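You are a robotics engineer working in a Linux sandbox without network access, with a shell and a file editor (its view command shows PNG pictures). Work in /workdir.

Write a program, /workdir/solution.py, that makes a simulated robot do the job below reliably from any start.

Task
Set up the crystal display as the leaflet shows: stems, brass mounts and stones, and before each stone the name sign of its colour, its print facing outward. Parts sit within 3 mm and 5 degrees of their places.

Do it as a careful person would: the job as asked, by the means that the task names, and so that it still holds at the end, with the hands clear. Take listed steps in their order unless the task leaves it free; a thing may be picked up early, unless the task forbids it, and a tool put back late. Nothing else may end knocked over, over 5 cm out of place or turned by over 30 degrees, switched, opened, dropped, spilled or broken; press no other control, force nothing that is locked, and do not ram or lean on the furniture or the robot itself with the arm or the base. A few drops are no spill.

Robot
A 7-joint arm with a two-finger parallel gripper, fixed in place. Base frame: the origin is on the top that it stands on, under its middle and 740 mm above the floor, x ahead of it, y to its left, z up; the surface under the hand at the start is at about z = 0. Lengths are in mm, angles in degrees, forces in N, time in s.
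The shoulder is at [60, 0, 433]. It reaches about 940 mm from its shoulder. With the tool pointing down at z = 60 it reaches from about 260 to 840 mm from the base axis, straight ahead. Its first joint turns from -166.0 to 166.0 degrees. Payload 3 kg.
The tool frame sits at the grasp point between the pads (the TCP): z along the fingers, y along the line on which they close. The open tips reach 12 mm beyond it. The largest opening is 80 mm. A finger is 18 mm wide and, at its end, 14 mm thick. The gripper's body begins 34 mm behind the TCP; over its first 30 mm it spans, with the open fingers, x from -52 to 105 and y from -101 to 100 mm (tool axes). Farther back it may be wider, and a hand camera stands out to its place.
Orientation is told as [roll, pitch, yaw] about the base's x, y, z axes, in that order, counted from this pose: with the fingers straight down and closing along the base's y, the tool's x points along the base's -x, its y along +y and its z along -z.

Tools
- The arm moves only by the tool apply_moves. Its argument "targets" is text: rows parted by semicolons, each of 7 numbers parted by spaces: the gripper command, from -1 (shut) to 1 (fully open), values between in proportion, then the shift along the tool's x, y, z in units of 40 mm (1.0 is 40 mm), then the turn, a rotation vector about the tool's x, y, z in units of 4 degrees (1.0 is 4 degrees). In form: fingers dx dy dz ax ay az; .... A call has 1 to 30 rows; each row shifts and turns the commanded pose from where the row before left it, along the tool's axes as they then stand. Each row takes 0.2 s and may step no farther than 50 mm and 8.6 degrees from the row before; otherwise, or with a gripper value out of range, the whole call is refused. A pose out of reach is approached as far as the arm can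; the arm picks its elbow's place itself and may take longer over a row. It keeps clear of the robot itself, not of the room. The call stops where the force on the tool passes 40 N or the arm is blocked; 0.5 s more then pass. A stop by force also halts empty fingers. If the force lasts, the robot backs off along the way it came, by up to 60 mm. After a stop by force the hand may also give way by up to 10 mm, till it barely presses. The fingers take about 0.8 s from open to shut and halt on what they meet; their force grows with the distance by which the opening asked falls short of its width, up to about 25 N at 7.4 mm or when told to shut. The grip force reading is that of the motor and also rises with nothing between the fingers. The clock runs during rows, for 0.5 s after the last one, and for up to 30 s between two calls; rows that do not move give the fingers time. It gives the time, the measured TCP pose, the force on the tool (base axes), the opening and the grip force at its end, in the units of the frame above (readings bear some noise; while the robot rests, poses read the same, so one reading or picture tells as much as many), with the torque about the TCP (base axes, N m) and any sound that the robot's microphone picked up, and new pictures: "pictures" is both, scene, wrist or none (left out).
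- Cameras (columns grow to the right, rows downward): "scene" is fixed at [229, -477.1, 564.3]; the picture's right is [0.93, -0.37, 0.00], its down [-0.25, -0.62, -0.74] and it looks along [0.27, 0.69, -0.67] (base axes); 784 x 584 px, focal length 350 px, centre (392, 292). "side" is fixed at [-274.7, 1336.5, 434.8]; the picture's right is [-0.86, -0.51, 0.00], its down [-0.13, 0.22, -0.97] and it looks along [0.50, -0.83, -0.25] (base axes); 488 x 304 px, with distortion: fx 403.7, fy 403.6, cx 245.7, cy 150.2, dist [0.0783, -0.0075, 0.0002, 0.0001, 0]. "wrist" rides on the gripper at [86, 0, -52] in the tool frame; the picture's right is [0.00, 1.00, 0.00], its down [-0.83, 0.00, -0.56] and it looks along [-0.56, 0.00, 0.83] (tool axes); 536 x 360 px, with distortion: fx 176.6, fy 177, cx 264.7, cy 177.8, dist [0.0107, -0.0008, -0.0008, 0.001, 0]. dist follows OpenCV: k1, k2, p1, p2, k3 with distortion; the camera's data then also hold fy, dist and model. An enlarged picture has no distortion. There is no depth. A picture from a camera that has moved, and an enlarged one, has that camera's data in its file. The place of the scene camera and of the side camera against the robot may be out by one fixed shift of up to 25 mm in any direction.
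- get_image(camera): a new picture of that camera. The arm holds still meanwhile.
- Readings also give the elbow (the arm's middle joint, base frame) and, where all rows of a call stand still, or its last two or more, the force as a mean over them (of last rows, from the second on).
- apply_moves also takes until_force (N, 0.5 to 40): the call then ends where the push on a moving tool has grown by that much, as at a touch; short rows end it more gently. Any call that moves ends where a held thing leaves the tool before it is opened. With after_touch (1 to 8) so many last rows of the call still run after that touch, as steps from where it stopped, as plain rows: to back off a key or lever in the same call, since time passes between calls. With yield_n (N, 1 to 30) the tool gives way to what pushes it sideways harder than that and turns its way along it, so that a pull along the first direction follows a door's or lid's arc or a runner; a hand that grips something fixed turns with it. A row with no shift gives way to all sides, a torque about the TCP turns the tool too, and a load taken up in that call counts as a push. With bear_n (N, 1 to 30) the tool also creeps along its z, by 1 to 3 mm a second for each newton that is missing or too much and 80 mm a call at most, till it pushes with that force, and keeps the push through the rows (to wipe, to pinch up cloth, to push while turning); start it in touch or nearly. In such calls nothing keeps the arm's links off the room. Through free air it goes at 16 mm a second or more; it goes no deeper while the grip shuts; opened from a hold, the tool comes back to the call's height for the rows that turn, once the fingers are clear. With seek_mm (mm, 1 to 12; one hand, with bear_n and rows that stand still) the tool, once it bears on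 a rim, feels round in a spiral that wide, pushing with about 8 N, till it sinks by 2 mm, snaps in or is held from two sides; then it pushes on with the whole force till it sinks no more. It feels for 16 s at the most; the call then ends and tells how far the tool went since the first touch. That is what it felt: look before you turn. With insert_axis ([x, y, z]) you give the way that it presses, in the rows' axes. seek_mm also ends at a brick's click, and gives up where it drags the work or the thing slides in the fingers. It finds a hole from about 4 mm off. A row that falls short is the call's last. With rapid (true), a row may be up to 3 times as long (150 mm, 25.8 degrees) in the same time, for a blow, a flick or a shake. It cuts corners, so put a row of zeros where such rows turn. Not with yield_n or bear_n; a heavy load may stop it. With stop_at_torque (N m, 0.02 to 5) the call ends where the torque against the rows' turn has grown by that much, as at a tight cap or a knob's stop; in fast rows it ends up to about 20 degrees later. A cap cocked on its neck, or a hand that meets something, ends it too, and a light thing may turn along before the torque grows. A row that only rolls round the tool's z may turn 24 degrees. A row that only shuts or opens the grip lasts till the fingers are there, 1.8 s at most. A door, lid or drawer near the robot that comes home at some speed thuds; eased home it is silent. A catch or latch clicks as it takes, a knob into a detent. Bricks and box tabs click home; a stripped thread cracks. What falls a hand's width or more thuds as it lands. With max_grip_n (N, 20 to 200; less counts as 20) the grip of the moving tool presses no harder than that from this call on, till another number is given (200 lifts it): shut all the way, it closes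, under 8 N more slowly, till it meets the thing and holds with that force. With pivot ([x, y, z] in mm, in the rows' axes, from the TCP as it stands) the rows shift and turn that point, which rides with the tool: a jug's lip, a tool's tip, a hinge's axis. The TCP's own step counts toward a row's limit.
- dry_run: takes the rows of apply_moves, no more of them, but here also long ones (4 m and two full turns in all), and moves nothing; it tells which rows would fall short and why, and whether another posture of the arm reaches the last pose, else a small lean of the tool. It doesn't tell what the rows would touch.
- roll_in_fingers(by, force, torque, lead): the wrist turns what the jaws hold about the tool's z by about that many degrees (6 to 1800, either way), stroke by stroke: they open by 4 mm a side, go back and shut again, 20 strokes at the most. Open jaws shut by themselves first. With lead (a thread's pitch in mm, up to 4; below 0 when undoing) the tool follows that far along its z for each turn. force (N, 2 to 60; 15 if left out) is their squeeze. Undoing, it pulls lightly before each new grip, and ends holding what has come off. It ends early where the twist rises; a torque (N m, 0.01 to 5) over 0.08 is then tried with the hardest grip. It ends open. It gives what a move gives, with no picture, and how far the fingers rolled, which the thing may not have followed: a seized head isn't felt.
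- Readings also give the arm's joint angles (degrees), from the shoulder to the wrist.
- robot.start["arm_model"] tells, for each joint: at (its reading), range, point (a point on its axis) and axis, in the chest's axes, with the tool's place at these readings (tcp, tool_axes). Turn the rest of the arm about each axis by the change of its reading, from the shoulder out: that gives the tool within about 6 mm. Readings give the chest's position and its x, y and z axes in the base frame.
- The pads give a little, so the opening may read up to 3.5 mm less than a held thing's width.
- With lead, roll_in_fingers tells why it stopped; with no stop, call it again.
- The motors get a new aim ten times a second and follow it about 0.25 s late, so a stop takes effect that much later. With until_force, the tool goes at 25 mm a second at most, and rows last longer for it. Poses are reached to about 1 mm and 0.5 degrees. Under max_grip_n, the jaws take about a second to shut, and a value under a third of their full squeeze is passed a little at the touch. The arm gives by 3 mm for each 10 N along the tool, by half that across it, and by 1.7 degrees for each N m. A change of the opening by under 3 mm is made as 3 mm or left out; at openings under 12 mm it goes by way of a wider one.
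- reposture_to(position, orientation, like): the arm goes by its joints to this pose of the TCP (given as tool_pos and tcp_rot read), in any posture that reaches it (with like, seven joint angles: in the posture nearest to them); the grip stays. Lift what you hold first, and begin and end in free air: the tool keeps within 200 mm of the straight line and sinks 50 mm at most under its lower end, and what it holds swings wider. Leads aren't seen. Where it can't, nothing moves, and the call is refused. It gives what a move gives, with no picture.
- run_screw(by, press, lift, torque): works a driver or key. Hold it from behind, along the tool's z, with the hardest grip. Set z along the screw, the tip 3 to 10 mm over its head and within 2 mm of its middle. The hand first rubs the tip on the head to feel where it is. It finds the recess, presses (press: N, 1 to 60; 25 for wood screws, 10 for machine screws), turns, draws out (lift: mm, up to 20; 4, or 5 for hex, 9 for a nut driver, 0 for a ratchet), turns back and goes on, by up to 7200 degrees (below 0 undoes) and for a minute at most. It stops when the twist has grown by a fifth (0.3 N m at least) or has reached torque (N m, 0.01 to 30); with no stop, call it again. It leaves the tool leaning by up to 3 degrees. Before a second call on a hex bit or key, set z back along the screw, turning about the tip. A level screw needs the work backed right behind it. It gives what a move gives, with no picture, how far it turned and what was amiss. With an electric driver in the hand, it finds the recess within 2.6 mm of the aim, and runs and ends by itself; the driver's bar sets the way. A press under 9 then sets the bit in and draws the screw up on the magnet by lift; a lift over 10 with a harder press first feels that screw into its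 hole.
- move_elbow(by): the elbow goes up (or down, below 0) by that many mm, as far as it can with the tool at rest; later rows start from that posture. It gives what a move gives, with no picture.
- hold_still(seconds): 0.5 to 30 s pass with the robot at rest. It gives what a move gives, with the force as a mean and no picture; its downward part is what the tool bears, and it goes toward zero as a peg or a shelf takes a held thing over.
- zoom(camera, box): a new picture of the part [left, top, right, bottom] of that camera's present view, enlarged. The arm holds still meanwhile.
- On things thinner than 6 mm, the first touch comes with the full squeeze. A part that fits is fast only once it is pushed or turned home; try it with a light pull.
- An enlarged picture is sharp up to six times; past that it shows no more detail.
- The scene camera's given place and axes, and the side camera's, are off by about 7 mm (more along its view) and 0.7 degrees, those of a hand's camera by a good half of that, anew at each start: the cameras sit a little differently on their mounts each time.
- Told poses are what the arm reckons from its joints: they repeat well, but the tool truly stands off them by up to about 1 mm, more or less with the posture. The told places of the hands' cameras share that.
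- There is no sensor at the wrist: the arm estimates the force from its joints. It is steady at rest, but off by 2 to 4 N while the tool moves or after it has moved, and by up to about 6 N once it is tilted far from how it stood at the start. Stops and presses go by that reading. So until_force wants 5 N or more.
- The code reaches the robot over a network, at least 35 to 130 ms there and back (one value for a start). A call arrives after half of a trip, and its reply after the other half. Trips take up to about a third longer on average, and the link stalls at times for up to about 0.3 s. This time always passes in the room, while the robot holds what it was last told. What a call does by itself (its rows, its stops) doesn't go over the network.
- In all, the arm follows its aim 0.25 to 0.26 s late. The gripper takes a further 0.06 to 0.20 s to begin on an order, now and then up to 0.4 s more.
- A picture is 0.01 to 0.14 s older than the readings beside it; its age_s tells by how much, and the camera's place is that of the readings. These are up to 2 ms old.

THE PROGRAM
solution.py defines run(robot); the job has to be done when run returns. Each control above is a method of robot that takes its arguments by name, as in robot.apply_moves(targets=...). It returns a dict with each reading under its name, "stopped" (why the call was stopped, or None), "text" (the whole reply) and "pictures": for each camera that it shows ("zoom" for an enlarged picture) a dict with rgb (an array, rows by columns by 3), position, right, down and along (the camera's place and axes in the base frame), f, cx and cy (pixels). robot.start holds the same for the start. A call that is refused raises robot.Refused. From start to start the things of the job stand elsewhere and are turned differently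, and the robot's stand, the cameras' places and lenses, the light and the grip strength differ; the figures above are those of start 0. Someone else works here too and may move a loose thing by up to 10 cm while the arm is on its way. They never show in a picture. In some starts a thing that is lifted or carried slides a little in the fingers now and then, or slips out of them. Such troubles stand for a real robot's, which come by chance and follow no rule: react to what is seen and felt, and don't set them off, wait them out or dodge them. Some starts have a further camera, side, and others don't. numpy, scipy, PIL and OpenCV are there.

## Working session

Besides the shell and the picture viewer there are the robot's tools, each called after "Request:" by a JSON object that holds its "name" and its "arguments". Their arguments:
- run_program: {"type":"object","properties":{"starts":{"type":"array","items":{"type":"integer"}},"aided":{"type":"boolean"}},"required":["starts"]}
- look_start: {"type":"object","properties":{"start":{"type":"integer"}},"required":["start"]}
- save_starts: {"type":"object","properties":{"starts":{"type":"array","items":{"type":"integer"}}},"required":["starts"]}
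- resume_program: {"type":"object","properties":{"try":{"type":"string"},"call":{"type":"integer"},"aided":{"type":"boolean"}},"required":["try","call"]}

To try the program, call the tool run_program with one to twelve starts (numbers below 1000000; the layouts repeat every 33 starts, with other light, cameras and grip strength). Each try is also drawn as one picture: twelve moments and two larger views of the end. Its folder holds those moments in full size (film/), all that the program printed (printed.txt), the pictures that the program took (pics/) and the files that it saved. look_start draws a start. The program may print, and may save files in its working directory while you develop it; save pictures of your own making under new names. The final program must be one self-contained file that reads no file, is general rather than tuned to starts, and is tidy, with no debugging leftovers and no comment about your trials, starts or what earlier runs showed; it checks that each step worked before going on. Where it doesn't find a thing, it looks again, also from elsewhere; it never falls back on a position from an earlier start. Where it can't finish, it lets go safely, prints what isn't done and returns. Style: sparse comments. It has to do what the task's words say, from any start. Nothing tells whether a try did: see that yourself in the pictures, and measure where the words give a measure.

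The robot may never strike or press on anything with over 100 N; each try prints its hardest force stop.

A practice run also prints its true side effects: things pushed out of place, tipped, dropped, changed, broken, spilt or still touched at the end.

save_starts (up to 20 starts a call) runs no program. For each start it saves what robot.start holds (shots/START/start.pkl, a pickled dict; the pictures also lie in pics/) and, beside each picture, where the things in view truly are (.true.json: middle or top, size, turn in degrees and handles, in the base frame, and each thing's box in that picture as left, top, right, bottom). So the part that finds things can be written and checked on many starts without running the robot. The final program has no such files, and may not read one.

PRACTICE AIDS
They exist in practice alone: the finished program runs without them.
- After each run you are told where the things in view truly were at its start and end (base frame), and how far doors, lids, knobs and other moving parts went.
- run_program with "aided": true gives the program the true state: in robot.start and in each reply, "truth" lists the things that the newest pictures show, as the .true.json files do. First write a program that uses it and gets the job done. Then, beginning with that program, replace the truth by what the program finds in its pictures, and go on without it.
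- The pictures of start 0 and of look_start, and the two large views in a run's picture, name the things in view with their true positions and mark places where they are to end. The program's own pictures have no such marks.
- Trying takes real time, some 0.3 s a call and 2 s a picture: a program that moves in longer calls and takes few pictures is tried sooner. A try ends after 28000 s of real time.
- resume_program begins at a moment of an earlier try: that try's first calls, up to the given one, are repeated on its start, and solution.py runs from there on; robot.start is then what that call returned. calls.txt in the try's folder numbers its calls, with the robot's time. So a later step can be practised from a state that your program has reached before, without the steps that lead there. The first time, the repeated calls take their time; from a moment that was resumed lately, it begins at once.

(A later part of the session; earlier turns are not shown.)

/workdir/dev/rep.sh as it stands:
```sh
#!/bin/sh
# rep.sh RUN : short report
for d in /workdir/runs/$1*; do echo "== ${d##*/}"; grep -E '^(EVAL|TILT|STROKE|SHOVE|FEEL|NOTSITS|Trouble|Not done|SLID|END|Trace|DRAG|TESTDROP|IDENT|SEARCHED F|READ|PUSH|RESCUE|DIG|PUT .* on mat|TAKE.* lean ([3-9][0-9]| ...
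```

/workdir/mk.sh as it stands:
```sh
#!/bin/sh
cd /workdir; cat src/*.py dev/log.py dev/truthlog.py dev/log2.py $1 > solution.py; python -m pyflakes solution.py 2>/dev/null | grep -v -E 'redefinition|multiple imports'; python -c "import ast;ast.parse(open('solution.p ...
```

```bash
cd /workdir && df -h . | tail -1; grep -h STOCK runs/*/printed.txt | cut -c1-90 | sort | uniq -c; rm -f runs/02[6-7]*/shots.pkl; ./mk.sh && echo built
```

```text
/dev/vda        252G  5.3G   76G   7% /
     12 STOCK [('purple', 60), ('pink', 90), ('green', 120), ('blue', 90), ('yellow', 60)] base [ 
     18 STOCK [('purple', 60), ('pink', 90), ('green', 120), ('blue', 90), ('yellow', 60)] base [2
     19 STOCK [('purple', 60), ('pink', 90), ('green', 120), ('blue', 90), ('yellow', 60)] base [3
      6 STOCK [('purple', 60), ('pink', 90), ('green', 120), ('blue', 90), ('yellow', 60)] base [4
built
```

Request:
{"name": "run_program", "arguments": {"starts": [132,133,135,137,139,140,141,142,144,145,147,148], "aided": true}}

```text
start 132: the program ran to its end; ended at 1092 s after 712 calls; force stops 0; side effects: none; picture: runs/032_start132/film.png
truly, at the start (base frame, mm): short brass stem middle [436.0, 438.0, 42.0], turned -89.0 degrees; brass mount middle [207.0, 419.0, 13.0], turned -126.0 degrees; purple amethyst stone middle [151.0, -256.0, 33.0], turned -136.0 degrees; purple name sign middle [317.0, -65.0, 28.0], turned -95.0 degrees; medium brass stem middle [435.0, 538.0, 57.0], turned -89.0 degrees; brass mount middle [311.0, 667.0, 13.0], turned -10.0 degrees; pink rose quartz stone middle [445.0, -211.0, 22.0], turned -93.0 degrees; pink name sign middle [396.0, -73.0, 28.0], turned -95.0 degrees; long brass stem middle [434.0, 588.0, 72.0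], turned -89.0 degrees; brass mount middle [164.0, 537.0, 13.0], turned -126.0 degrees; green malachite stone middle [405.0, -331.0, 29.0], turned 68.0 degrees; green name sign middle [237.0, -58.0, 28.0], turned -95.0 degrees; medium brass stem middle [436.0, 388.0, 57.0], turned -89.0 degrees; brass mount middle [531.0, 616.0, 13.0], turned -121.0 degrees; blue lapis stone middle [244.0, -230.0, 35.0], turned 173.0 degrees; blue name sign middle [356.0, -69.0, 28.0], turned -95.0 degrees
truly, at the end (base frame, mm): short brass stem middle [299.0, 46.0, 44.0], turned -105.0 degrees; brass mount middle [298.0, 46.0, 75.0], turned 145.0 degrees; purple amethyst stone middle [299.0, 294.0, 114.0], turned 30.0 degrees; purple name sign middle [246.0, 294.0, 40.0], turned -89.0 degrees; medium brass stem middle [298.0, 232.0, 59.0], turned -75.0 degrees; brass mount middle [298.0, 171.0, 134.0], turned 16.0 degrees; pink rose quartz stone middle [298.0, 231.0, 133.0], turned 13.0 degrees; pink name sign middle [246.0, 232.0, 40.0], turned -90.0 degrees; long brass stem middle [298.0, 170.0, 74.0], turned 75.0 degrees; brass mount middle [298.0, 231.0, 104.0], turned -151.0 degrees; green malachite stone middle [297.0, 170.0, 170.0], turned 143.0 degrees; green name sign middle [246.0, 170.0, 40.0], turned -90.0 degrees; medium brass stem middle [298.0, 108.0, 59.0], turned -150.0 degrees; brass mount middle [298.0, 108.0, 105.0], turned -90.0 degrees; blue lapis stone middle [297.0, 108.0, 147.0], turned -90.0 degrees; blue name sign middle [246.0, 108.0, 40.0], turned -90.0 degrees

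start 133: the program ran to its end; ended at 1196 s after 818 calls; force stops 1, the hardest at 62 N; side effects: none; picture: runs/032_start133/film.png
truly, at the start (base frame, mm): short brass stem middle [390.0, 338.0, 42.0], turned -92.0 degrees; brass mount middle [426.0, 205.0, 13.0], turned 81.0 degrees; purple amethyst stone middle [305.0, -324.0, 33.0], turned -155.0 degrees; purple name sign middle [338.0, -152.0, 28.0], turned -95.0 degrees; medium brass stem middle [394.0, 438.0, 57.0], turned -92.0 degrees; brass mount middle [150.0, 281.0, 13.0], turned -98.0 degrees; pink rose quartz stone middle [423.0, -284.0, 22.0], turned 6.0 degrees; pink name sign middle [417.0, -158.0, 28.0], turned -95.0 degrees; long brass stem middle [395.0, 488.0, 72.0], turned -92.0 degrees; brass mount middle [561.0, 493.0, 13.0], turned -93.0 degrees; green malachite stone middle [144.0, -254.0, 29.0], turned 168.0 degrees; green name sign middle [258.0, -145.0, 28.0], turned -95.0 degrees; medium brass stem middle [388.0, 288.0, 57.0], turned -92.0 degrees; brass mount middle [394.0, 144.0, 13.0], turned 86.0 degrees; blue lapis stone middle [198.0, -378.0, 35.0], turned 132.0 degrees; blue name sign middle [377.0, -155.0, 28.0], turned -95.0 degrees
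truly, at the end (base frame, mm): short brass stem middle [298.0, -54.0, 44.0], turned -89.0 degrees; brass mount middle [299.0, -54.0, 74.0], turned 51.0 degrees; purple amethyst stone middle [298.0, 193.0, 114.0], turned -90.0 degrees; purple name sign middle [246.0, 194.0, 40.0], turned -90.0 degrees; medium brass stem middle [298.0, 132.0, 59.0], turned -60.0 degrees; brass mount middle [298.0, 133.0, 104.0], turned -141.0 degrees; pink rose quartz stone middle [298.0, 132.0, 133.0], turned 113.0 degrees; pink name sign middle [246.0, 132.0, 40.0], turned -90.0 degrees; long brass stem middle [298.0, 70.0, 74.0], turned -75.0 degrees; brass mount middle [299.0, 71.0, 134.0], turned 178.0 degrees; green malachite stone middle [298.0, 70.0, 170.0], turned -84.0 degrees; green name sign middle [246.0, 70.0, 40.0], turned -90.0 degrees; medium brass stem middle [298.0, 8.0, 59.0], turned -165.0 degrees; brass mount middle [298.0, 194.0, 74.0], turned 101.0 degrees; blue lapis stone middle [300.0, 7.0, 147.0], turned -180.0 degrees; blue name sign middle [246.0, 8.0, 40.0], turned -90.0 degrees

start 135: the program ran to its end; ended at 995 s after 710 calls; force stops 0; side effects: none; picture: runs/032_start135/film.png
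truly, at the start (base frame, mm): short brass stem middle [316.0, 254.0, 42.0], turned -39.0 degrees; brass mount middle [424.0, 178.0, 13.0], turned 111.0 degrees; purple amethyst stone middle [717.0, -298.0, 33.0], turned 53.0 degrees; purple name sign middle [608.0, -132.0, 28.0], turned -48.0 degrees; medium brass stem middle [238.0, 317.0, 57.0], turned -39.0 degrees; brass mount middle [484.0, 113.0, 13.0], turned 138.0 degrees; pink rose quartz stone middle [323.0, -227.0, 22.0], turned -112.0 degrees; pink name sign middle [667.0, -78.0, 28.0], turned -48.0 degrees; long brass stem middle [199.0, 348.0, 72.0], turned -39.0 degrees; brass mount middle [352.0, 339.0, 13.0], turned 65.0 degrees; green malachite stone middle [528.0, 23.0, 29.0], turned 141.0 degrees; green name sign middle [549.0, -186.0, 28.0], turned -48.0 degrees; medium brass stem middle [355.0, 222.0, 57.0], turned -39.0 degrees; brass mount middle [223.0, 211.0, 13.0], turned -23.0 degrees; blue lapis stone middle [476.0, -257.0, 35.0], turned 34.0 degrees; blue name sign middle [637.0, -105.0, 28.0], turned -48.0 degrees
truly, at the end (base frame, mm): short brass stem middle [496.0, -75.0, 44.0], turned -135.0 degrees; brass mount middle [322.0, 100.0, 74.0], turned 78.0 degrees; purple amethyst stone middle [323.0, 101.0, 114.0], turned -105.0 degrees; purple name sign middle [284.0, 64.0, 40.0], turned -45.0 degrees; medium brass stem middle [365.0, 57.0, 59.0], turned -120.0 degrees; brass mount middle [497.0, -75.0, 74.0], turned 153.0 degrees; pink rose quartz stone middle [366.0, 57.0, 133.0], turned -73.0 degrees; pink name sign middle [328.0, 20.0, 40.0], turned -45.0 degrees; long brass stem middle [409.0, 13.0, 74.0], turned -120.0 degrees; brass mount middle [410.0, 13.0, 134.0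], turned 21.0 degrees; green malachite stone middle [410.0, 14.0, 170.0], turned -172.0 degrees; green name sign middle [372.0, -24.0, 40.0], turned -45.0 degrees; medium brass stem middle [453.0, -31.0, 59.0], turned -75.0 degrees; brass mount middle [452.0, -31.0, 105.0], turned -82.0 degrees; blue lapis stone middle [453.0, -32.0, 147.0], turned 45.0 degrees; blue name sign middle [416.0, -68.0, 40.0], turned -45.0 degrees

start 137: the program ran to its end; ended at 1229 s after 825 calls; force stops 0; side effects: none; picture: runs/032_start137/film.png
truly, at the start (base frame, mm): short brass stem middle [427.0, 10.0, 42.0], turned -90.0 degrees; brass mount middle [610.0, 16.0, 13.0], turned -46.0 degrees; purple amethyst stone middle [120.0, -446.0, 33.0], turned 83.0 degrees; purple name sign middle [319.0, -514.0, 28.0], turned -113.0 degrees; medium brass stem middle [427.0, 110.0, 57.0], turned -90.0 degrees; brass mount middle [341.0, 203.0, 13.0], turned 115.0 degrees; pink rose quartz stone middle [261.0, -671.0, 22.0], turned 103.0 degrees; pink name sign middle [393.0, -545.0, 28.0], turned -113.0 degrees; long brass stem middle [427.0, 160.0, 72.0], turned -90.0 degrees; brass mount middle [546.0, 0.0, 13.0], turned 2.0 degrees; green malachite stone middle [517.0, -596.0, 29.0], turned 138.0 degrees; green name sign middle [246.0, -483.0, 28.0], turned -113.0 degrees; medium brass stem middle [427.0, -40.0, 57.0], turned -90.0 degrees; brass mount middle [167.0, -123.0, 13.0], turned 110.0 degrees; blue lapis stone middle [399.0, -677.0, 35.0], turned -157.0 degrees; blue name sign middle [356.0, -530.0, 28.0], turned -113.0 degrees
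truly, at the end (base frame, mm): short brass stem middle [298.0, -354.0, 44.0], turned -180.0 degrees; brass mount middle [298.0, -168.0, 104.0], turned 105.0 degrees; purple amethyst stone middle [298.0, -106.0, 114.0], turned 30.0 degrees; purple name sign middle [246.0, -106.0, 40.0], turned -90.0 degrees; medium brass stem middle [298.0, -168.0, 59.0], turned -165.0 degrees; brass mount middle [299.0, -292.0, 105.0], turned 44.0 degrees; pink rose quartz stone middle [299.0, -169.0, 133.0], turned 166.0 degrees; pink name sign middle [246.0, -168.0, 40.0], turned -90.0 degrees; long brass stem middle [298.0, -230.0, 74.0], turned -165.0 degrees; brass mount middle [298.0, -106.0, 74.0], turned -44.0 degrees; green malachite stone middle [298.0, -229.0, 170.0], turned -178.0 degrees; green name sign middle [246.0, -230.0, 40.0], turned -90.0 degrees; medium brass stem middle [298.0, -292.0, 59.0], turned -120.0 degrees; brass mount middle [298.0, -354.0, 75.0], turned 74.0 degrees; blue lapis stone middle [298.0, -292.0, 147.0], turned -180.0 degrees; blue name sign middle [246.0, -292.0, 40.0], turned -90.0 degrees

start 139: the program ran to its end; ended at 1088 s after 746 calls; force stops 0; side effects: none; picture: runs/032_start139/film.png
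truly, at the start (base frame, mm): short brass stem middle [752.0, 175.0, 42.0], turned -136.0 degrees; brass mount middle [457.0, 280.0, 13.0], turned -157.0 degrees; purple amethyst stone middle [175.0, -283.0, 33.0], turned 51.0 degrees; purple name sign middle [331.0, -119.0, 28.0], turned -136.0 degrees; medium brass stem middle [824.0, 245.0, 57.0], turned -136.0 degrees; brass mount middle [437.0, 207.0, 13.0], turned -120.0 degrees; pink rose quartz stone middle [285.0, 77.0, 22.0], turned 99.0 degrees; pink name sign middle [387.0, -177.0, 28.0], turned -136.0 degrees; long brass stem middle [860.0, 280.0, 72.0], turned -136.0 degrees; brass mount middle [635.0, 371.0, 13.0], turned 95.0 degrees; green malachite stone middle [530.0, -36.0, 29.0], turned -6.0 degrees; green name sign middle [276.0, -61.0, 28.0], turned -136.0 degrees; medium brass stem middle [716.0, 140.0, 57.0], turned -136.0 degrees; brass mount middle [813.0, -1.0, 13.0], turned -72.0 degrees; blue lapis stone middle [210.0, -176.0, 35.0], turned -59.0 degrees; blue name sign middle [359.0, -148.0, 28.0], turned -136.0 degrees
truly, at the end (base frame, mm): short brass stem middle [385.0, -37.0, 44.0], turned 44.0 degrees; brass mount middle [515.0, 95.0, 104.0], turned -128.0 degrees; purple amethyst stone middle [561.0, 138.0, 114.0], turned 165.0 degrees; purple name sign middle [524.0, 175.0, 40.0], turned -135.0 degrees; medium brass stem middle [516.0, 95.0, 59.0], turned 30.0 degrees; brass mount middle [385.0, -37.0, 75.0], turned 180.0 degrees; pink rose quartz stone middle [515.0, 95.0, 133.0], turned 99.0 degrees; pink name sign middle [480.0, 132.0, 40.0], turned -135.0 degrees; long brass stem middle [472.0, 51.0, 74.0], turned 30.0 degrees; brass mount middle [473.0, 52.0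, 134.0], turned 65.0 degrees; green malachite stone middle [472.0, 51.0, 170.0], turned 8.0 degrees; green name sign middle [435.0, 87.0, 40.0], turned -135.0 degrees; medium brass stem middle [428.0, 7.0, 59.0], turned -150.0 degrees; brass mount middle [428.0, 7.0, 105.0], turned 2.0 degrees; blue lapis stone middle [427.0, 7.0, 147.0], turned -45.0 degrees; blue name sign middle [392.0, 44.0, 40.0], turned -135.0 degrees

start 140: the program ran to its end; ended at 1111 s after 744 calls; force stops 0; side effects: none; picture: runs/032_start140/film.png
truly, at the start (base frame, mm): short brass stem middle [430.0, 270.0, 42.0], turned -93.0 degrees; brass mount middle [242.0, 280.0, 13.0], turned -140.0 degrees; purple amethyst stone middle [308.0, -315.0, 33.0], turned 78.0 degrees; purple name sign middle [245.0, -216.0, 28.0], turned -89.0 degrees; medium brass stem middle [436.0, 370.0, 57.0], turned -93.0 degrees; brass mount middle [399.0, 531.0, 13.0], turned -99.0 degrees; pink rose quartz stone middle [135.0, -396.0, 22.0], turned 139.0 degrees; pink name sign middle [325.0, -215.0, 28.0], turned -89.0 degrees; long brass stem middle [439.0, 420.0, 72.0], turned -93.0 degrees; brass mount middle [160.0, 475.0, 13.0], turned -127.0 degrees; green malachite stone middle [441.0, 31.0, 29.0], turned -67.0 degrees; green name sign middle [165.0, -217.0, 28.0], turned -89.0 degrees; medium brass stem middle [427.0, 220.0, 57.0], turned -93.0 degrees; brass mount middle [402.0, 110.0, 13.0], turned -15.0 degrees; blue lapis stone middle [80.0, -292.0, 35.0], turned 160.0 degrees; blue name sign middle [285.0, -216.0, 28.0], turned -89.0 degrees
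truly, at the end (base frame, mm): short brass stem middle [298.0, -54.0, 44.0], turned -105.0 degrees; brass mount middle [299.0, 195.0, 74.0], turned -155.0 degrees; purple amethyst stone middle [298.0, 194.0, 114.0], turned -150.0 degrees; purple name sign middle [246.0, 194.0, 40.0], turned -90.0 degrees; medium brass stem middle [298.0, 133.0, 59.0], turned -45.0 degrees; brass mount middle [298.0, 8.0, 105.0], turned -177.0 degrees; pink rose quartz stone middle [299.0, 134.0, 133.0], turned -73.0 degrees; pink name sign middle [246.0, 132.0, 40.0], turned -90.0 degrees; long brass stem middle [298.0, 70.0, 74.0], turned -120.0 degrees; brass mount middle [299.0, 133.0, 104.0], turned -169.0 degrees; green malachite stone middle [297.0, 69.0, 170.0], turned -37.0 degrees; green name sign middle [246.0, 70.0, 40.0], turned -90.0 degrees; medium brass stem middle [298.0, 8.0, 59.0], turned -165.0 degrees; brass mount middle [299.0, -54.0, 75.0], turned -77.0 degrees; blue lapis stone middle [299.0, 7.0, 147.0], turned 180.0 degrees; blue name sign middle [246.0, 8.0, 40.0], turned -90.0 degrees

start 141: the program ran to its end; ended at 1348 s after 886 calls; force stops 0; side effects: none; picture: runs/032_start141/film.png
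truly, at the start (base frame, mm): short brass stem middle [348.0, 81.0, 42.0], turned -85.0 degrees; brass mount middle [206.0, 49.0, 13.0], turned 158.0 degrees; purple amethyst stone middle [128.0, -535.0, 33.0], turned 153.0 degrees; purple name sign middle [264.0, -406.0, 28.0], turned -94.0 degrees; medium brass stem middle [340.0, 180.0, 57.0], turned -85.0 degrees; brass mount middle [373.0, 299.0, 13.0], turned -160.0 degrees; pink rose quartz stone middle [276.0, -597.0, 22.0], turned -168.0 degrees; pink name sign middle [343.0, -411.0, 28.0], turned -94.0 degrees; long brass stem middle [336.0, 230.0, 72.0], turned -85.0 degrees; brass mount middle [177.0, 167.0, 13.0], turned -100.0 degrees; green malachite stone middle [179.0, -622.0, 29.0], turned -141.0 degrees; green name sign middle [184.0, -401.0, 28.0], turned -94.0 degrees; medium brass stem middle [352.0, 31.0, 57.0], turned -85.0 degrees; brass mount middle [556.0, 221.0, 13.0], turned 157.0 degrees; blue lapis stone middle [69.0, -324.0, 35.0], turned 14.0 degrees; blue name sign middle [303.0, -409.0, 28.0], turned -94.0 degrees
truly, at the end (base frame, mm): short brass stem middle [248.0, -304.0, 44.0], turned -150.0 degrees; brass mount middle [248.0, -56.0, 74.0], turned 130.0 degrees; purple amethyst stone middle [249.0, -57.0, 114.0], turned -30.0 degrees; purple name sign middle [196.0, -56.0, 40.0], turned -90.0 degrees; medium brass stem middle [248.0, -118.0, 59.0], turned -105.0 degrees; brass mount middle [249.0, -118.0, 104.0], turned -176.0 degrees; pink rose quartz stone middle [249.0, -119.0, 133.0], turned -94.0 degrees; pink name sign middle [196.0, -118.0, 40.0], turned -90.0 degrees; long brass stem middle [248.0, -180.0, 74.0], turned -165.0 degrees; brass mount middle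 [248.0, -304.0, 74.0], turned 155.0 degrees; green malachite stone middle [249.0, -181.0, 170.0], turned -113.0 degrees; green name sign middle [196.0, -180.0, 40.0], turned -90.0 degrees; medium brass stem middle [248.0, -242.0, 59.0], turned -150.0 degrees; brass mount middle [249.0, -242.0, 105.0], turned -85.0 degrees; blue lapis stone middle [249.0, -243.0, 147.0], turned 89.0 degrees; blue name sign middle [196.0, -242.0, 40.0], turned -90.0 degrees

start 142: the program ran to its end; ended at 1119 s after 784 calls; force stops 0; side effects: none; picture: runs/032_start142/film.png
truly, at the start (base frame, mm): short brass stem middle [247.0, 290.0, 42.0], turned -45.0 degrees; brass mount middle [207.0, 196.0, 13.0], turned -42.0 degrees; purple amethyst stone middle [600.0, -265.0, 33.0], turned 176.0 degrees; purple name sign middle [572.0, -129.0, 28.0], turned -41.0 degrees; medium brass stem middle [177.0, 360.0, 57.0], turned -45.0 degrees; brass mount middle [461.0, 110.0, 13.0], turned 27.0 degrees; pink rose quartz stone middle [713.0, -113.0, 22.0], turned 21.0 degrees; pink name sign middle [624.0, -69.0, 28.0], turned -41.0 degrees; long brass stem middle [141.0, 396.0, 72.0], turned -45.0 degrees; brass mount middle [348.0, 475.0, 13.0], turned 87.0 degrees; green malachite stone middle [466.0, -415.0, 29.0], turned 142.0 degrees; green name sign middle [519.0, -190.0, 28.0], turned -41.0 degrees; medium brass stem middle [283.0, 254.0, 57.0], turned -45.0 degrees; brass mount middle [301.0, 400.0, 13.0], turned -92.0 degrees; blue lapis stone middle [516.0, -276.0, 35.0], turned 22.0 degrees; blue name sign middle [598.0, -99.0, 28.0], turned -41.0 degrees
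truly, at the end (base frame, mm): short brass stem middle [461.0, -40.0, 44.0], turned -150.0 degrees; brass mount middle [286.0, 136.0, 74.0], turned -41.0 degrees; purple amethyst stone middle [286.0, 135.0, 114.0], turned -105.0 degrees; purple name sign middle [249.0, 100.0, 40.0], turned -45.0 degrees; medium brass stem middle [330.0, 92.0, 59.0], turned -45.0 degrees; brass mount middle [461.0, -40.0, 75.0], turned 11.0 degrees; pink rose quartz stone middle [331.0, 91.0, 133.0], turned 111.0 degrees; pink name sign middle [293.0, 56.0, 40.0], turned -45.0 degrees; long brass stem middle [373.0, 48.0, 74.0], turned -120.0 degrees; brass mount middle [417.0, 5.0, 105.0], turned 28.0 degrees; green malachite stone middle [374.0, 49.0, 170.0], turned -167.0 degrees; green name sign middle [337.0, 11.0, 40.0], turned -45.0 degrees; medium brass stem middle [417.0, 4.0, 59.0], turned -105.0 degrees; brass mount middle [330.0, 92.0, 104.0], turned -155.0 degrees; blue lapis stone middle [418.0, 5.0, 147.0], turned 45.0 degrees; blue name sign middle [380.0, -32.0, 40.0], turned -45.0 degrees

start 144: the program ran to its end; ended at 1080 s after 771 calls; force stops 0; side effects: none; picture: runs/032_start144/film.png
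truly, at the start (base frame, mm): short brass stem middle [297.0, 239.0, 42.0], turned -49.0 degrees; brass mount middle [255.0, -15.0, 13.0], turned 87.0 degrees; purple amethyst stone middle [823.0, -120.0, 33.0], turned 11.0 degrees; purple name sign middle [641.0, -192.0, 28.0], turned -47.0 degrees; medium brass stem middle [232.0, 315.0, 57.0], turned -49.0 degrees; brass mount middle [280.0, 394.0, 13.0], turned 79.0 degrees; pink rose quartz stone middle [886.0, -182.0, 22.0], turned 101.0 degrees; pink name sign middle [699.0, -138.0, 28.0], turned -47.0 degrees; long brass stem middle [199.0, 353.0, 72.0], turned -49.0 degrees; brass mount middle [173.0, 217.0, 13.0], turned 50.0 degrees; green malachite stone middle [680.0, -304.0, 29.0], turned -87.0 degrees; green name sign middle [582.0, -247.0, 28.0], turned -47.0 degrees; medium brass stem middle [329.0, 201.0, 57.0], turned -49.0 degrees; brass mount middle [439.0, 109.0, 13.0], turned -173.0 degrees; blue lapis stone middle [409.0, -235.0, 35.0], turned 158.0 degrees; blue name sign middle [670.0, -165.0, 28.0], turned -47.0 degrees
truly, at the end (base frame, mm): short brass stem middle [532.0, -110.0, 44.0], turned 180.0 degrees; brass mount middle [532.0, -110.0, 75.0], turned 102.0 degrees; purple amethyst stone middle [357.0, 65.0, 114.0], turned -166.0 degrees; purple name sign middle [320.0, 29.0, 40.0], turned -45.0 degrees; medium brass stem middle [400.0, 22.0, 59.0], turned -30.0 degrees; brass mount middle [444.0, -23.0, 134.0], turned 3.0 degrees; pink rose quartz stone middle [401.0, 21.0, 133.0], turned -68.0 degrees; pink name sign middle [363.0, -16.0, 40.0], turned -45.0 degrees; long brass stem middle [444.0, -23.0, 74.0], turned -120.0 degrees; brass mount middle [400.0, 22.0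, 104.0], turned 35.0 degrees; green malachite stone middle [442.0, -23.0, 170.0], turned -73.0 degrees; green name sign middle [408.0, -59.0, 40.0], turned -45.0 degrees; medium brass stem middle [488.0, -66.0, 59.0], turned -90.0 degrees; brass mount middle [356.0, 65.0, 74.0], turned -173.0 degrees; blue lapis stone middle [487.0, -66.0, 147.0], turned -135.0 degrees; blue name sign middle [451.0, -104.0, 40.0], turned -45.0 degrees

start 145: the program ran to its end; ended at 1106 s after 743 calls; force stops 0; side effects: none; picture: runs/032_start145/film.png
truly, at the start (base frame, mm): short brass stem middle [410.0, 535.0, 42.0], turned -90.0 degrees; brass mount middle [403.0, 335.0, 13.0], turned 117.0 degrees; purple amethyst stone middle [489.0, 10.0, 33.0], turned 98.0 degrees; purple name sign middle [290.0, 9.0, 28.0], turned -112.0 degrees; medium brass stem middle [410.0, 635.0, 57.0], turned -90.0 degrees; brass mount middle [307.0, 487.0, 13.0], turned -23.0 degrees; pink rose quartz stone middle [176.0, -160.0, 22.0], turned -157.0 degrees; pink name sign middle [364.0, -21.0, 28.0], turned -112.0 degrees; long brass stem middle [410.0, 685.0, 72.0], turned -90.0 degrees; brass mount middle [156.0, 752.0, 13.0], turned -48.0 degrees; green malachite stone middle [363.0, -116.0, 29.0], turned -71.0 degrees; green name sign middle [215.0, 39.0, 28.0], turned -112.0 degrees; medium brass stem middle [410.0, 485.0, 57.0], turned -90.0 degrees; brass mount middle [288.0, 646.0, 13.0], turned 180.0 degrees; blue lapis stone middle [547.0, -20.0, 35.0], turned -58.0 degrees; blue name sign middle [327.0, -6.0, 28.0], turned -112.0 degrees
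truly, at the end (base frame, mm): short brass stem middle [298.0, 146.0, 44.0], turned -90.0 degrees; brass mount middle [298.0, 145.0, 74.0], turned 68.0 degrees; purple amethyst stone middle [298.0, 394.0, 114.0], turned -150.0 degrees; purple name sign middle [246.0, 394.0, 40.0], turned -90.0 degrees; medium brass stem middle [298.0, 332.0, 59.0], turned 60.0 degrees; brass mount middle [298.0, 393.0, 74.0], turned -8.0 degrees; pink rose quartz stone middle [298.0, 333.0, 133.0], turned -47.0 degrees; pink name sign middle [246.0, 332.0, 40.0], turned -90.0 degrees; long brass stem middle [298.0, 270.0, 74.0], turned -105.0 degrees; brass mount middle [298.0, 270.0, 134.0], turned -75.0 degrees; green malachite stone middle [297.0, 269.0, 170.0], turned -4.0 degrees; green name sign middle [246.0, 270.0, 40.0], turned -90.0 degrees; medium brass stem middle [298.0, 208.0, 59.0], turned 90.0 degrees; brass mount middle [298.0, 332.0, 104.0], turned 180.0 degrees; blue lapis stone middle [298.0, 209.0, 147.0], turned 180.0 degrees; blue name sign middle [246.0, 208.0, 40.0], turned -90.0 degrees

start 147: the program ran to its end; ended at 2885 s after 1915 calls; force stops 0; side effects: none; picture: runs/032_start147/film.png
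truly, at the start (base frame, mm): short brass stem middle [298.0, 205.0, 42.0], turned -94.0 degrees; brass mount middle [377.0, 149.0, 13.0], turned -170.0 degrees; purple amethyst stone middle [141.0, -247.0, 33.0], turned -15.0 degrees; purple name sign middle [319.0, -406.0, 28.0], turned -81.0 degrees; medium brass stem middle [304.0, 305.0, 57.0], turned -94.0 degrees; brass mount middle [223.0, 104.0, 13.0], turned -7.0 degrees; pink rose quartz stone middle [324.0, -655.0, 22.0], turned -70.0 degrees; pink name sign middle [399.0, -394.0, 28.0], turned -81.0 degrees; long brass stem middle [307.0, 355.0, 72.0], turned -94.0 degrees; brass mount middle [429.0, -127.0, 13.0], turned 110.0 degrees; green malachite stone middle [361.0, -527.0, 29.0], turned -6.0 degrees; green name sign middle [240.0, -418.0, 28.0], turned -81.0 degrees; medium brass stem middle [295.0, 155.0, 57.0], turned -94.0 degrees; brass mount middle [393.0, 83.0, 13.0], turned -146.0 degrees; blue lapis stone middle [507.0, -411.0, 35.0], turned -121.0 degrees; blue name sign middle [359.0, -400.0, 28.0], turned -81.0 degrees
truly, at the end (base frame, mm): short brass stem middle [298.0, -254.0, 44.0], turned 167.0 degrees; brass mount middle [298.0, -192.0, 105.0], turned 128.0 degrees; purple amethyst stone middle [300.0, -6.0, 114.0], turned 90.0 degrees; purple name sign middle [246.0, -6.0, 40.0], turned -90.0 degrees; medium brass stem middle [298.0, -68.0, 59.0], turned -120.0 degrees; brass mount middle [298.0, -68.0, 104.0], turned 24.0 degrees; pink rose quartz stone middle [298.0, -68.0, 133.0], turned -108.0 degrees; pink name sign middle [246.0, -68.0, 40.0], turned -90.0 degrees; long brass stem middle [298.0, -130.0, 74.0], turned 102.0 degrees; brass mount middle [298.0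, -254.0, 75.0], turned 79.0 degrees; green malachite stone middle [405.0, -559.0, 19.0], turned 80.0 degrees; green name sign middle [246.0, -130.0, 40.0], turned -90.0 degrees; medium brass stem middle [298.0, -192.0, 59.0], turned -164.0 degrees; brass mount middle [299.0, -6.0, 74.0], turned -131.0 degrees; blue lapis stone middle [299.0, -193.0, 147.0], turned -90.0 degrees; blue name sign middle [246.0, -192.0, 40.0], turned -90.0 degrees

start 148: the program ran to its end; ended at 1143 s after 794 calls; force stops 0; side effects: none; picture: runs/032_start148/film.png
truly, at the start (base frame, mm): short brass stem middle [691.0, 152.0, 42.0], turned -132.0 degrees; brass mount middle [456.0, -37.0, 13.0], turned 4.0 degrees; purple amethyst stone middle [226.0, -345.0, 33.0], turned 57.0 degrees; purple name sign middle [244.0, -109.0, 28.0], turned -137.0 degrees; medium brass stem middle [758.0, 226.0, 57.0], turned -132.0 degrees; brass mount middle [529.0, 60.0, 13.0], turned -102.0 degrees; pink rose quartz stone middle [-33.0, -248.0, 22.0], turned 12.0 degrees; pink name sign middle [299.0, -167.0, 28.0], turned -137.0 degrees; long brass stem middle [791.0, 263.0, 72.0], turned -132.0 degrees; brass mount middle [667.0, 245.0, 13.0], turned 144.0 degrees; green malachite stone middle [112.0, -185.0, 29.0], turned -15.0 degrees; green name sign middle [189.0, -51.0, 28.0], turned -137.0 degrees; medium brass stem middle [657.0, 115.0, 57.0], turned -132.0 degrees; brass mount middle [783.0, 87.0, 13.0], turned -85.0 degrees; blue lapis stone middle [336.0, -361.0, 35.0], turned -147.0 degrees; blue name sign middle [271.0, -138.0, 28.0], turned -137.0 degrees
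truly, at the end (base frame, mm): short brass stem middle [314.0, -37.0, 44.0], turned 16.0 degrees; brass mount middle [314.0, -37.0, 75.0], turned 5.0 degrees; purple amethyst stone middle [489.0, 138.0, 114.0], turned -135.0 degrees; purple name sign middle [453.0, 175.0, 40.0], turned -135.0 degrees; medium brass stem middle [445.0, 95.0, 59.0], turned -150.0 degrees; brass mount middle [489.0, 138.0, 74.0], turned -73.0 degrees; pink rose quartz stone middle [446.0, 95.0, 133.0], turned 148.0 degrees; pink name sign middle [409.0, 131.0, 40.0], turned -135.0 degrees; long brass stem middle [402.0, 51.0, 74.0], turned 46.0 degrees; brass mount middle [359.0, 7.0, 105.0], turned -9.0 degrees; green malachite stone middle [404.0, 52.0, 170.0], turned 60.0 degrees; green name sign middle [365.0, 88.0, 40.0], turned -135.0 degrees; medium brass stem middle [358.0, 7.0, 59.0], turned 60.0 degrees; brass mount middle [402.0, 51.0, 134.0], turned -70.0 degrees; blue lapis stone middle [359.0, 7.0, 147.0], turned -45.0 degrees; blue name sign middle [321.0, 43.0, 40.0], turned -135.0 degrees
```

```bash
cd /workdir && sh dev/rep.sh 032 130 16 | sed -E 's/(1 )+//'
```

```text
== 032_start132
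SLID [31] yellow sign [-23.5 -0.7 39.4] lean 0/?
SLID [32, 33] yellow sign [-23.7 -0.7 39.6] lean 0/?
IDENT #124 mount score 0.66 ov 0.96 [424. 127. 16.] err [-0.7 -0.1 -0.2] lean 69/69
TAKE mount [413. 131. 11.] cost 3.7 tilt 19/50 lean 69
EVAL 16 worst 2.2 OK
END real 1132 clock 1092
== 032_start133
Trouble: the pink sign sits too awkwardly in the fingers
TILT green name sign 4
TILT green name sign 6
2 STROKE green sign [ 3.2 -0.4 0. ] tilt 0
TILT green name sign 1
TILT green name sign 6
STROKE green sign [-1.2 -0.0. ] tilt 0
TILT green name sign 3
TILT green name sign 5
STROKE green sign [-1.6 0.2 0. ] tilt 0
TILT green name sign 3
TILT green name sign 0
STROKE yellow sign [3.6 0.5 0. ] tilt 0
NOTSITS green stone [ 2.47 1.03 -0.13] lean 0.2 sway 2.7 [173, 174] err [-0.2 0.2 -0.1] lean 0/1
NOTSITS green stone [2.80.88 0.02] lean 0.2 sway 3.0 [173, 174, 175] err [-0.4 -0. 0.9] lean 0/1
NOTSITS green stone [ 2.94 0.9-0.12] lean 0.3 sway 3.2 [174, 175, 176] err [-0.1 -0.6 1.3] lean 0/1
== 032_start135
IDENT #35 stone pink score 0.59 ov 0.65 [ 323. -227. 22.] err [ 0.3 0.-0.2] lean 0/0
2 EVAL 16 worst 2.5 [('purple amethyst stone', [2.0, -0.8, -1.3], 0)]
END real 1073 clock 995
== 032_start137
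DIG mount real 182
PUT mount [ 6.3 -536.8 0. ] on mat
IDENT #117 mount score 0.65 ov 0.89 [ 203. -483. 15.] err [0.5 0.1 0.8] lean 5/5
IDENT #154 stone yellow score 0.64 ov 0.97 [ 202. -265. 24.] lean 68/?
TAKE yellow stone [ 178. -262. 14.] cost 7.5 tilt 4/65 lean 67
SHOVE [-0.1 1.6 0. ] went [0.2 2. 0. ]
NOTSITS green stone [-0.-3.42 -0.38] lean 0.0 sway 3.4 [184] err [-0.1 0.7 0.8] lean 0/1
NOTSITS green stone [-0.32 -3.86 -0.09] lean 1.6 sway 4.7 [184, 185] err [0. 0.4 1.3] lean 2/1
NOTSITS green stone [-0.39 -3.83 0.07] lean 1.5 sway 4.6 [184, 185, 186] err [-0.-0. 0.8] lean 2/1
NOTSITS green stone [-0.48 -3.7 0.26] lean 1.sway 4.3 [185, 186, 187] err [0.2 0.2 0.8] lean 1/1
Trouble: the green stone sits askew
EVAL 16 worst 1.3 OK
END real 1235 clock 1229
== 032_start139
2 1 1 1 1 1 1 1 1 1 1 1 DIG yellow stone real 908
PUT blue stone [ 244.-334.1 0. ] on mat
SHOVE [1.7 0.5 0. ] went [1.5 0. 0. ]
EVAL 16 worst 2.3 OK
END real 1115 clock 1088
== 032_start140
DIG yellow stone real 162
PUT yellow stone [ 457. -338.6 0. ] on mat
TILT purple name sign 4
TILT green name sign 6
STROKE green sign [ 3.3 -0.5 0. ] tilt 0
TILT green name sign 4
TILT green name sign 0
STROKE purple sign [-2.8 -0.5 0. ] tilt 0
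TILT purple name sign 0
TILT purple name sign 3
TILT purple name sign 1
STROKE yellow sign [3.6 0.5 0. ] tilt 0
SLID [146] yellow stone [-18.5 0.3 28.6] lean 2/?
SLID [147, 148] yellow stone [-19.0.5 29.4] lean 2/?
EVAL 16 worst 2.2 OK
END real 1138 clock 1111
== 032_start141
 REFUSED it found no way there; nothing moved [-82. 23. 49. 148. 47. 10. -82.] [-67. 26. 48. 152. 92. -10. -23.] [ 381. -157. 134.
 REFUSED it found no way there; nothing moved [-64. 25. 46. 151. 95. -9. -25.] [-52. 29. 47. 155. 137. -30. 37.] [230. -53. 152.] 
Trouble: the pink sign sits too awkwardly in the fingers
TILT purple name sign 4
TILT green name sign 4
TILT purple name sign 6
TILT green name sign 6
STROKE green sign [3.6 0.2 0. ] tilt 0
TILT green name sign 0
TILT green name sign 2
TILT green name sign 4
STROKE green sign [2.8 0.3 0. ] tilt 0
TILT green name sign 0
STROKE purple sign [ 3.6 -0.4 0. ] tilt 0
TILT purple name sign 0
TILT purple name sign 2
== 032_start142
SLID [43, 44, 42] purple sign [-22. -0.2 39.2] err [ 1.4 -1.3 -2.3] lean 3/0
SLID [43, 44, 46] purple sign [-32. 0.6 51.4] err [ 3.9 -2.6 -13. ] lean 0/4
SLID [47, 48, 46] purple sign [-23.7 -0.2 42.7] err [-0.3 -0.6 -1.4] lean 2/4
2 NOTSITS purple sign [ 0.92 -1.37 3.65] lean 11.9 sway 5.2 [51, 52] err [ 2.-3.1 -1. ] lean 12/12
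NOTSITS purple sign [ 0.87 -0.92 3.65] lean 11.8 sway 4.7 [51, 52, 53] err [ 2.9 -2.9 -1.2] lean 12/12
NOTSITS purple sign [-0.39 -0.86 3.44] lean 11.7 sway 4.0 [52, 53, 54] err [ 0.-3.1 -1.3] lean 12/12
Trouble: the purple sign sits askew
TILT purple name sign 2
TILT purple name sign 0
Trouble: the blue sign stayed behind
EVAL 16 worst 1.9 OK
END real 1193 clock 1119
== 032_start144
3x SLID [42, 43, 41] purple sign [-3.7 -0.5 28.7] err [-0.3 -1.1 -0.3] lean 0/0
4x 2 EVAL 16 worst 1.7 OK
END real 1167 clock 1080
== 032_start145
SLID [42, 43, 44] blue sign [-7.9 -0.1 36.3] err [-0.3 7.1 -8. ] lean 11/1
TILT purple name sign 2
TILT purple name sign 0
Trouble: the 90 mm stem stayed behind
IDENT #117 mount score 0.60 ov 0.97 [394. 239. 16.] err [ 0.1 0.2 -0.2] lean 69/69
TAKE mount [389. 250. 11.] cost 4.7 tilt 19/50 lean 69
SLID [171] green stone [-0.9 -0.4 37.6] err [ 1.1 0.5 -1. ] lean 2/0
SLID [172, 173] green stone [-0.7 -0.2 37.6] err [ 1.2 1.5 -0.8] lean 1/0
EVAL 16 worst 2.1 OK
END real 1160 clock 1106
== 032_start147
SLID [27, 28, 26] green sign [-33.7 0.5 11.2] err [ 0.6 -10.5 -6.4] lean 35/0
Trouble: the green sign sits too awkwardly in the fingers
PUT green sign [ 105.3 -522.6 44. ] on mat
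SLID [30, 31, 29] green sign [-30.4 0.5 11. ] err [-1. 6.7 4.9] lean 99/64
IDENT #33 sign score 0.59 ov 0.95 [ 106. -561. 25.] err [0.0.3 0. ] lean 90/90
READ green sign read lean 90 front [ 1. -0. -0.]
RESCUE green sign real 319
TAKE green sign [ 106. -578. 25.] cost 14.5 tilt 20/70 lean 90
SLID [40, 41, 39] green sign [-24.2 0.5 23.2] err [ 0.2 -1.3 -1.8] lean 3/180
IDENT #43 sign score 0.68 ov 0.25 [ 240. -411. 34.] err [ 0.3 -1.0.7] lean 167/167
IDENT #46 sign score 0.53 ov 0.73 [ 240. -410. 34.] err [ 0.-0.5 0.5] lean 13/167
READ green sign read lean 167 front [-1. -0.0. ]
RESCUE green sign real 398
TAKE green sign [ 241. -414. 50.] cost 11.7 tilt 40/44 lean 167
PUT green sign [ 117.3 -551.4 18.9] on mat
SLID [52] green sign [-3.6 0.-5. ] err [ 0.7 -0.4 -3.1] lean 104/95
== 032_start148
SLID [44, 45, 43] yellow sign [-21.1 0.5 34.9] lean 1/?
STROKE yellow sign [ 2. -1.4 0. ] tilt 0
STROKE yellow sign [-1. 1. 0.] tilt 0
IDENT #160 stone blue score 0.68 ov 0.97 [ 236. -292. 11.] err [-0.7 -0.9 0.5] lean 91/91
TAKE blue stone [ 271. -289. 11.] cost 6.8 tilt 40/50 lean 90
SHOVE [-0.9 -1.1 0. ] went [-1.1 -1. 0. ]
EVAL 16 worst 2.4 [('green malachite stone', [0.6, 2.2, -0.9], 0)]
END real 1139 clock 1143
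```

```bash
cd /workdir && grep -h -E "^(EVAL|Not done)" runs/032_start{133,141,147}/printed.txt | cut -c1-200; grep -E '^(STROKE|SHOVE|NOTSITS|Trouble|Not done|SLID|IDENT|SEARCH|READ|PUSH|RESCUE|DIG|PUT|TAKE|FEEL)' runs/032_start147/printed.txt | sed -E 's/  +/ /g; s/\([^ ]*, .*\) tilt/tilt/' | cut -c1-100 | awk 'NR>24' | grep -n -i -E "green|mount|SEARCHED F|PUSH" | head -120
```

```text
EVAL 16 worst 1.9 OK
EVAL 16 worst 2.1 OK
Not done: green stone
EVAL 16 worst 467.1 [('green malachite stone', [109.5, -428.0, -151.5], 84)]
1:PUT green sign [ 117.3 -551.4 18.9] on mat t=289
2:SLID [52] green sign [-3.6 0.1 -5. ] err [ 0.7 -0.4 -3.1] lean 104/95
3:SEARCH sign green #55 t=314
5:READ green sign read lean 90 front [-0. 0. 1.]
7:RESCUE green sign real 468
8:TAKE green sign [ 118. -552. 2.] cost 9.4 tilt 25/65 lean 90 t=327
9:PUT green sign [ 240.8 -419.3 9.3] on block t=350
10:FEEL green sign True [-0.15 0.03 -9.59] toolx [0.4 0.1] pecks 1
11:TAKE green sign [ 241. -420. 11.] cost 5.1 tilt 40/39 lean 1 t=380
12:PUT green sign [ 246.5 -130.3 23. ] on block t=399
13:SLID [70, 71, 69] green sign [-33.9 0.5 13.7] err [ 0.6 -10. -8.2] lean 29/0
14:Trouble: the green sign sits too awkwardly in the fingers
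15:PUT green sign [ 246.5 -130.3 23. ] on block t=409
16:Trouble: the green sign sits too awkwardly in the fingers
17:PUT green sign [ 241.7 -419.1 9.4] on block t=409
18:SLID [73, 74, 72] green sign [-30.6 0.3 14.6] err [ 0.5 -4.2 -8.8] lean 4/29
19:FEEL green sign True [ 0.25 -0.09 -7.59] toolx [-0.1 0.4] pecks 1
20:NOTSITS green sign [ 0.52 -3.57 2.91] lean 13.0 sway 7.4 [77, 78] err [ 1.2 -13. -3. ] lean 13/14
21:NOTSITS green sign [ 0.52 -3.57 2.91] lean 13.0 sway 7.4 [77, 78, 79] err [ 2.6 -12.3 -2.8] lean 13/
22:NOTSITS green sign [ 0.51 -3.57 2.91] lean 13.0 sway 7.4 [78, 79, 80] err [ 2.6 -10. -3.6] lean 13/1
23:Trouble: the green sign is not where it was
24:SEARCH sign green #81 t=454
26:READ green sign read lean 13 front [-1. -0.1 0. ]
28:TAKE green sign [ 239. -407. 17.] cost 5.9 tilt 38/24 lean 13 t=477
29:PUT green sign [ 242.1 -416.4 9.5] on block t=501
30:SLID [91, 92, 90] green sign [ 2.9 0.8 31.8] err [ 2.1 -10.9 -1.2] lean 33/0
31:SLID [91, 92, 93] green sign [21.1 1.5 28.8] err [ 2.3 -1.6 2.9] lean 34/33
32:SLID [94, 95, 93] green sign [20.6 1.1 30.1] err [ 1.6 -1.7 0.8] lean 35/33
33:Trouble: the green sign sits too awkwardly in the fingers
34:PUT green sign [ 242.1 -416.4 9.5] on block t=519
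35:SLID [97, 98, 96] green sign [31.7 1.1 9.9] err [ 0.2 -12.1 6.3] lean 30/68
36:Trouble: the green sign sits too awkwardly in the fingers
37:PUT green sign [ 117.2 -527.5 43.6] on mat t=532
38:SLID [100, 101, 99] green sign [23.8 1.7 24.2] err [ 0.4 -2.4 8.4] lean 63/1
39:SEARCH sign green #102 t=557
41:READ green sign read lean 0 front [-0.7 0.7 -0. ]
55:TAKE green sign [ 120. -523. 0.] cost 5.5 tilt 34/35 lean 0 t=773
56:Trouble: the green sign is not where it was
57:SEARCH sign green #140 t=782
59:READ green sign read lean 0 front [-0.7 0.7 0. ]
61:TAKE green sign [ 120. -523. 0.] cost 5.4 tilt 29/30 lean 0 t=796
62:Trouble: the green sign is not where it was
63:SEARCH sign green #146 t=804
65:READ green sign read lean 0 front [-0.7 0.7 0. ]
67:TAKE green sign [ 120. -523. 0.] cost 5.4 tilt 29/30 lean 0 t=817
68:PUT green sign [ 246.5 -130.1 22.2] on block t=838
69:FEEL green sign True [ 0.12 -0.11 -7.6 ] toolx [0. 0.9] pecks 1
93:TAKE mount [395. 81. 0.] cost 2.6 tilt 29/30 lean 0 t=1156
94:PUT mount [298.6 -7. 62. ] on 60 mm stem t=1182
95:FEEL mount True [ -0.15 0.01 -12.94] toolx [-0.8 -0.2] pecks 1
96:TAKE mount [ 430. -128. 0.] cost 1.2 tilt 0/0 lean 0 t=1200
97:PUT mount [ 297.4 -253.2 61.8] on 60 mm stem t=1215
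98:FEEL mount True [ -0.28 -0.03 -12.42] toolx [-0.5 0.9] pecks 1
99:TAKE mount [224. 104. 0.] cost 6.1 tilt 24/25 lean 0 t=1231
100:PUT mount [300.2 -68.2 91.9] on 90 mm stem t=1260
101:FEEL mount True [ -0.21 0.06 -12.16] toolx [-0.9 -0.2] pecks 1
102:TAKE mount [379. 146. 0.] cost 1.8 tilt 9/10 lean 0 t=1279
103:PUT mount [ 299. -191.5 91.5] on 90 mm stem t=1296
104:FEEL mount True [ -0.07 0.16 -11.86] toolx [-0.7 0.7] pecks 1
105:TAKE mount [522. 209. 0.] cost 2.3 tilt 19/20 lean 0 t=1313
106:Trouble: the mount is not where it was
107:SEARCH mount None #232 t=1339
108:IDENT #233 mount score 0.44 ov 0.96 [520. 213. 13.] err [222.1 218.8 -61.9] lean 0/0
109:SEARCHED False #250
110:SEARCH mount None #250 t=1425
111:IDENT #251 mount score 0.56 ov 0.97 [520. 213. 13.] err [221.9 219.2 -61.9] lean 0/0
113:TAKE mount [520. 213. 0.] cost 2.1 tilt 20/20 lean 0 t=1446
114:PUT mount [ 299.3 -129.9 122.2] on 120 mm stem t=1468
115:FEEL mount True [ 0.09 0.15 -12.21] toolx [ 0.8 -0.5] pecks 1
117:PUT purple stone [298.4 -6.1 81.6] on mount t=1509
120:PUT yellow stone [ 295.7 -254.8 81.8] on mount t=1550
128:PUT pink stone [299.2 -68.5 112. ] on mount t=1629
132:PUT blue stone [ 296.6 -191.6 111.1] on mount t=1677
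134:TAKE green stone [ 361. -529. 0.] cost 3.8 tilt 19/20 lean 0 t=1695
135:Trouble: the green stone is not where it was
136:SEARCH stone green #296 t=1718
137:IDENT #298 stone green score 0.46 ov 0.94 [ 405. -559. 21.] err [-0.1 -0.2 1.7] lean 82/84
139:TAKE green stone [ 376. -558. 17.] cost 4.4 tilt 22/60 lean 82 t=1737
140:Trouble: the green stone is not where it was
141:SEARCH stone green #303 t=1748
142:IDENT #304 stone green score 0.44 ov 0.92 [ 405. -560. 21.] err [-0.2 -0.9 1.7] lean 82/84
143:SEARCHED False #325
144:SEARCH stone green #325 t=1848
145:IDENT #326 stone green score 0.44 ov 0.95 [ 405. -560. 20.] err [ 0.2 -0.7 1. ] lean 88/84
146:SEARCHED False #339
147:SEARCH stone green #339 t=1920
148:IDENT #340 stone green score 0.43 ov 0.93 [ 406. -560. 21.] err [ 0.6 -1.1 1.7] lean 82/84
149:SEARCHED False #355
150:SEARCH stone green #355 t=2002
151:IDENT #356 stone green score 0.42 ov 0.95 [ 406. -560. 21.] err [ 0.5 -1. 1.7] lean 82/84
152:SEARCHED False #373
153:SEARCH stone green #379 t=2114
154:IDENT #380 stone green score 0.44 ov 0.92 [ 405. -560. 21.] err [ 0.4 -1.2 1.7] lean 82/84
155:SEARCHED False #395
156:SEARCH stone green #395 t=2193
157:IDENT #396 stone green score 0.43 ov 0.91 [ 405. -560. 21.] err [-0.1 -0.6 1.7] lean 82/84
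158:SEARCHED False #411
159:SEARCH stone green #411 t=2272
160:IDENT #412 stone green score 0.42 ov 0.93 [ 406. -560. 21.] err [ 0.6 -0.8 1.7] lean 82/84
161:SEARCHED False #427
162:SEARCH stone green #433 t=2380
163:IDENT #434 stone green score 0.49 ov 0.93 [ 405. -560. 21.] err [ 0.4 -0.6 1.7] lean 82/84
165:TAKE green stone [ 377. -556. 17.] cost 4.5 tilt 22/60 lean 82 t=2403
166:Trouble: the green stone is not where it was
167:SEARCH stone green #439 t=2411
168:IDENT #440 stone green score 0.41 ov 0.92 [ 405. -560. 21.] err [-0.2 -1.3 1.7] lean 82/84
169:SEARCHED False #459
170:SEARCH stone green #459 t=2490
171:IDENT #460 stone green score 0.39 ov 0.92 [ 406. -560. 21.] err [ 0.5 -0.7 1.7] lean 82/84
172:SEARCHED False #474
173:SEARCH stone green #474 t=2572
174:IDENT #475 stone green score 0.47 ov 0.93 [ 405. -560. 21.] err [ 0.2 -1. 1.7] lean 82/84
176:TAKE green stone [ 377. -557. 17.] cost 4.5 tilt 22/60 lean 82 t=2602
177:Trouble: the green stone is not where it was
178:SEARCH stone green #480 t=2613
179:IDENT #481 stone green score 0.40 ov 0.92 [ 405. -560. 21.] err [-0.2 -1.2 1.7] lean 82/84
180:SEARCHED False #500
181:SEARCH stone green #500 t=2690
182:IDENT #501 stone green score 0.42 ov 0.92 [ 406. -560. 21.] err [ 0.6 -0.7 1.7] lean 82/84
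183:SEARCHED False #516
```

```bash
cd /workdir && grep -n -E "40 N|limit|passed" runs/032_start133/printed.txt | cut -c1-250 | head; cat dev/cut.sh
```

```text
81:   slide [  0.     0.   -11.42] {'until_force': 7} miss [ 0.2  -0.2   5.72] F [1.3 0.6 1. ] w 49.6 stopped in row 9: the force on the tool passed its limit at 62 N (the readings are from after the stop); the commanded pose is now the measured one 
#!/bin/sh
# cut.sh RUN_startS 'from pattern' lines [width]
sed -n "/$2/,\$p" /workdir/runs/$1/printed.txt | grep -vE "^\s+slide.*\]  miss|fit#.*(hold_in|sits|measure)|^$" | sed -E "s/  +/ /g; s/'until_force': //; s/stopped in row.*changed.*/STOP/; s/ w [0-9.]+//; s/ F \[[^]]*\]//" | cut -c1-${4:-110} | head -$3
```

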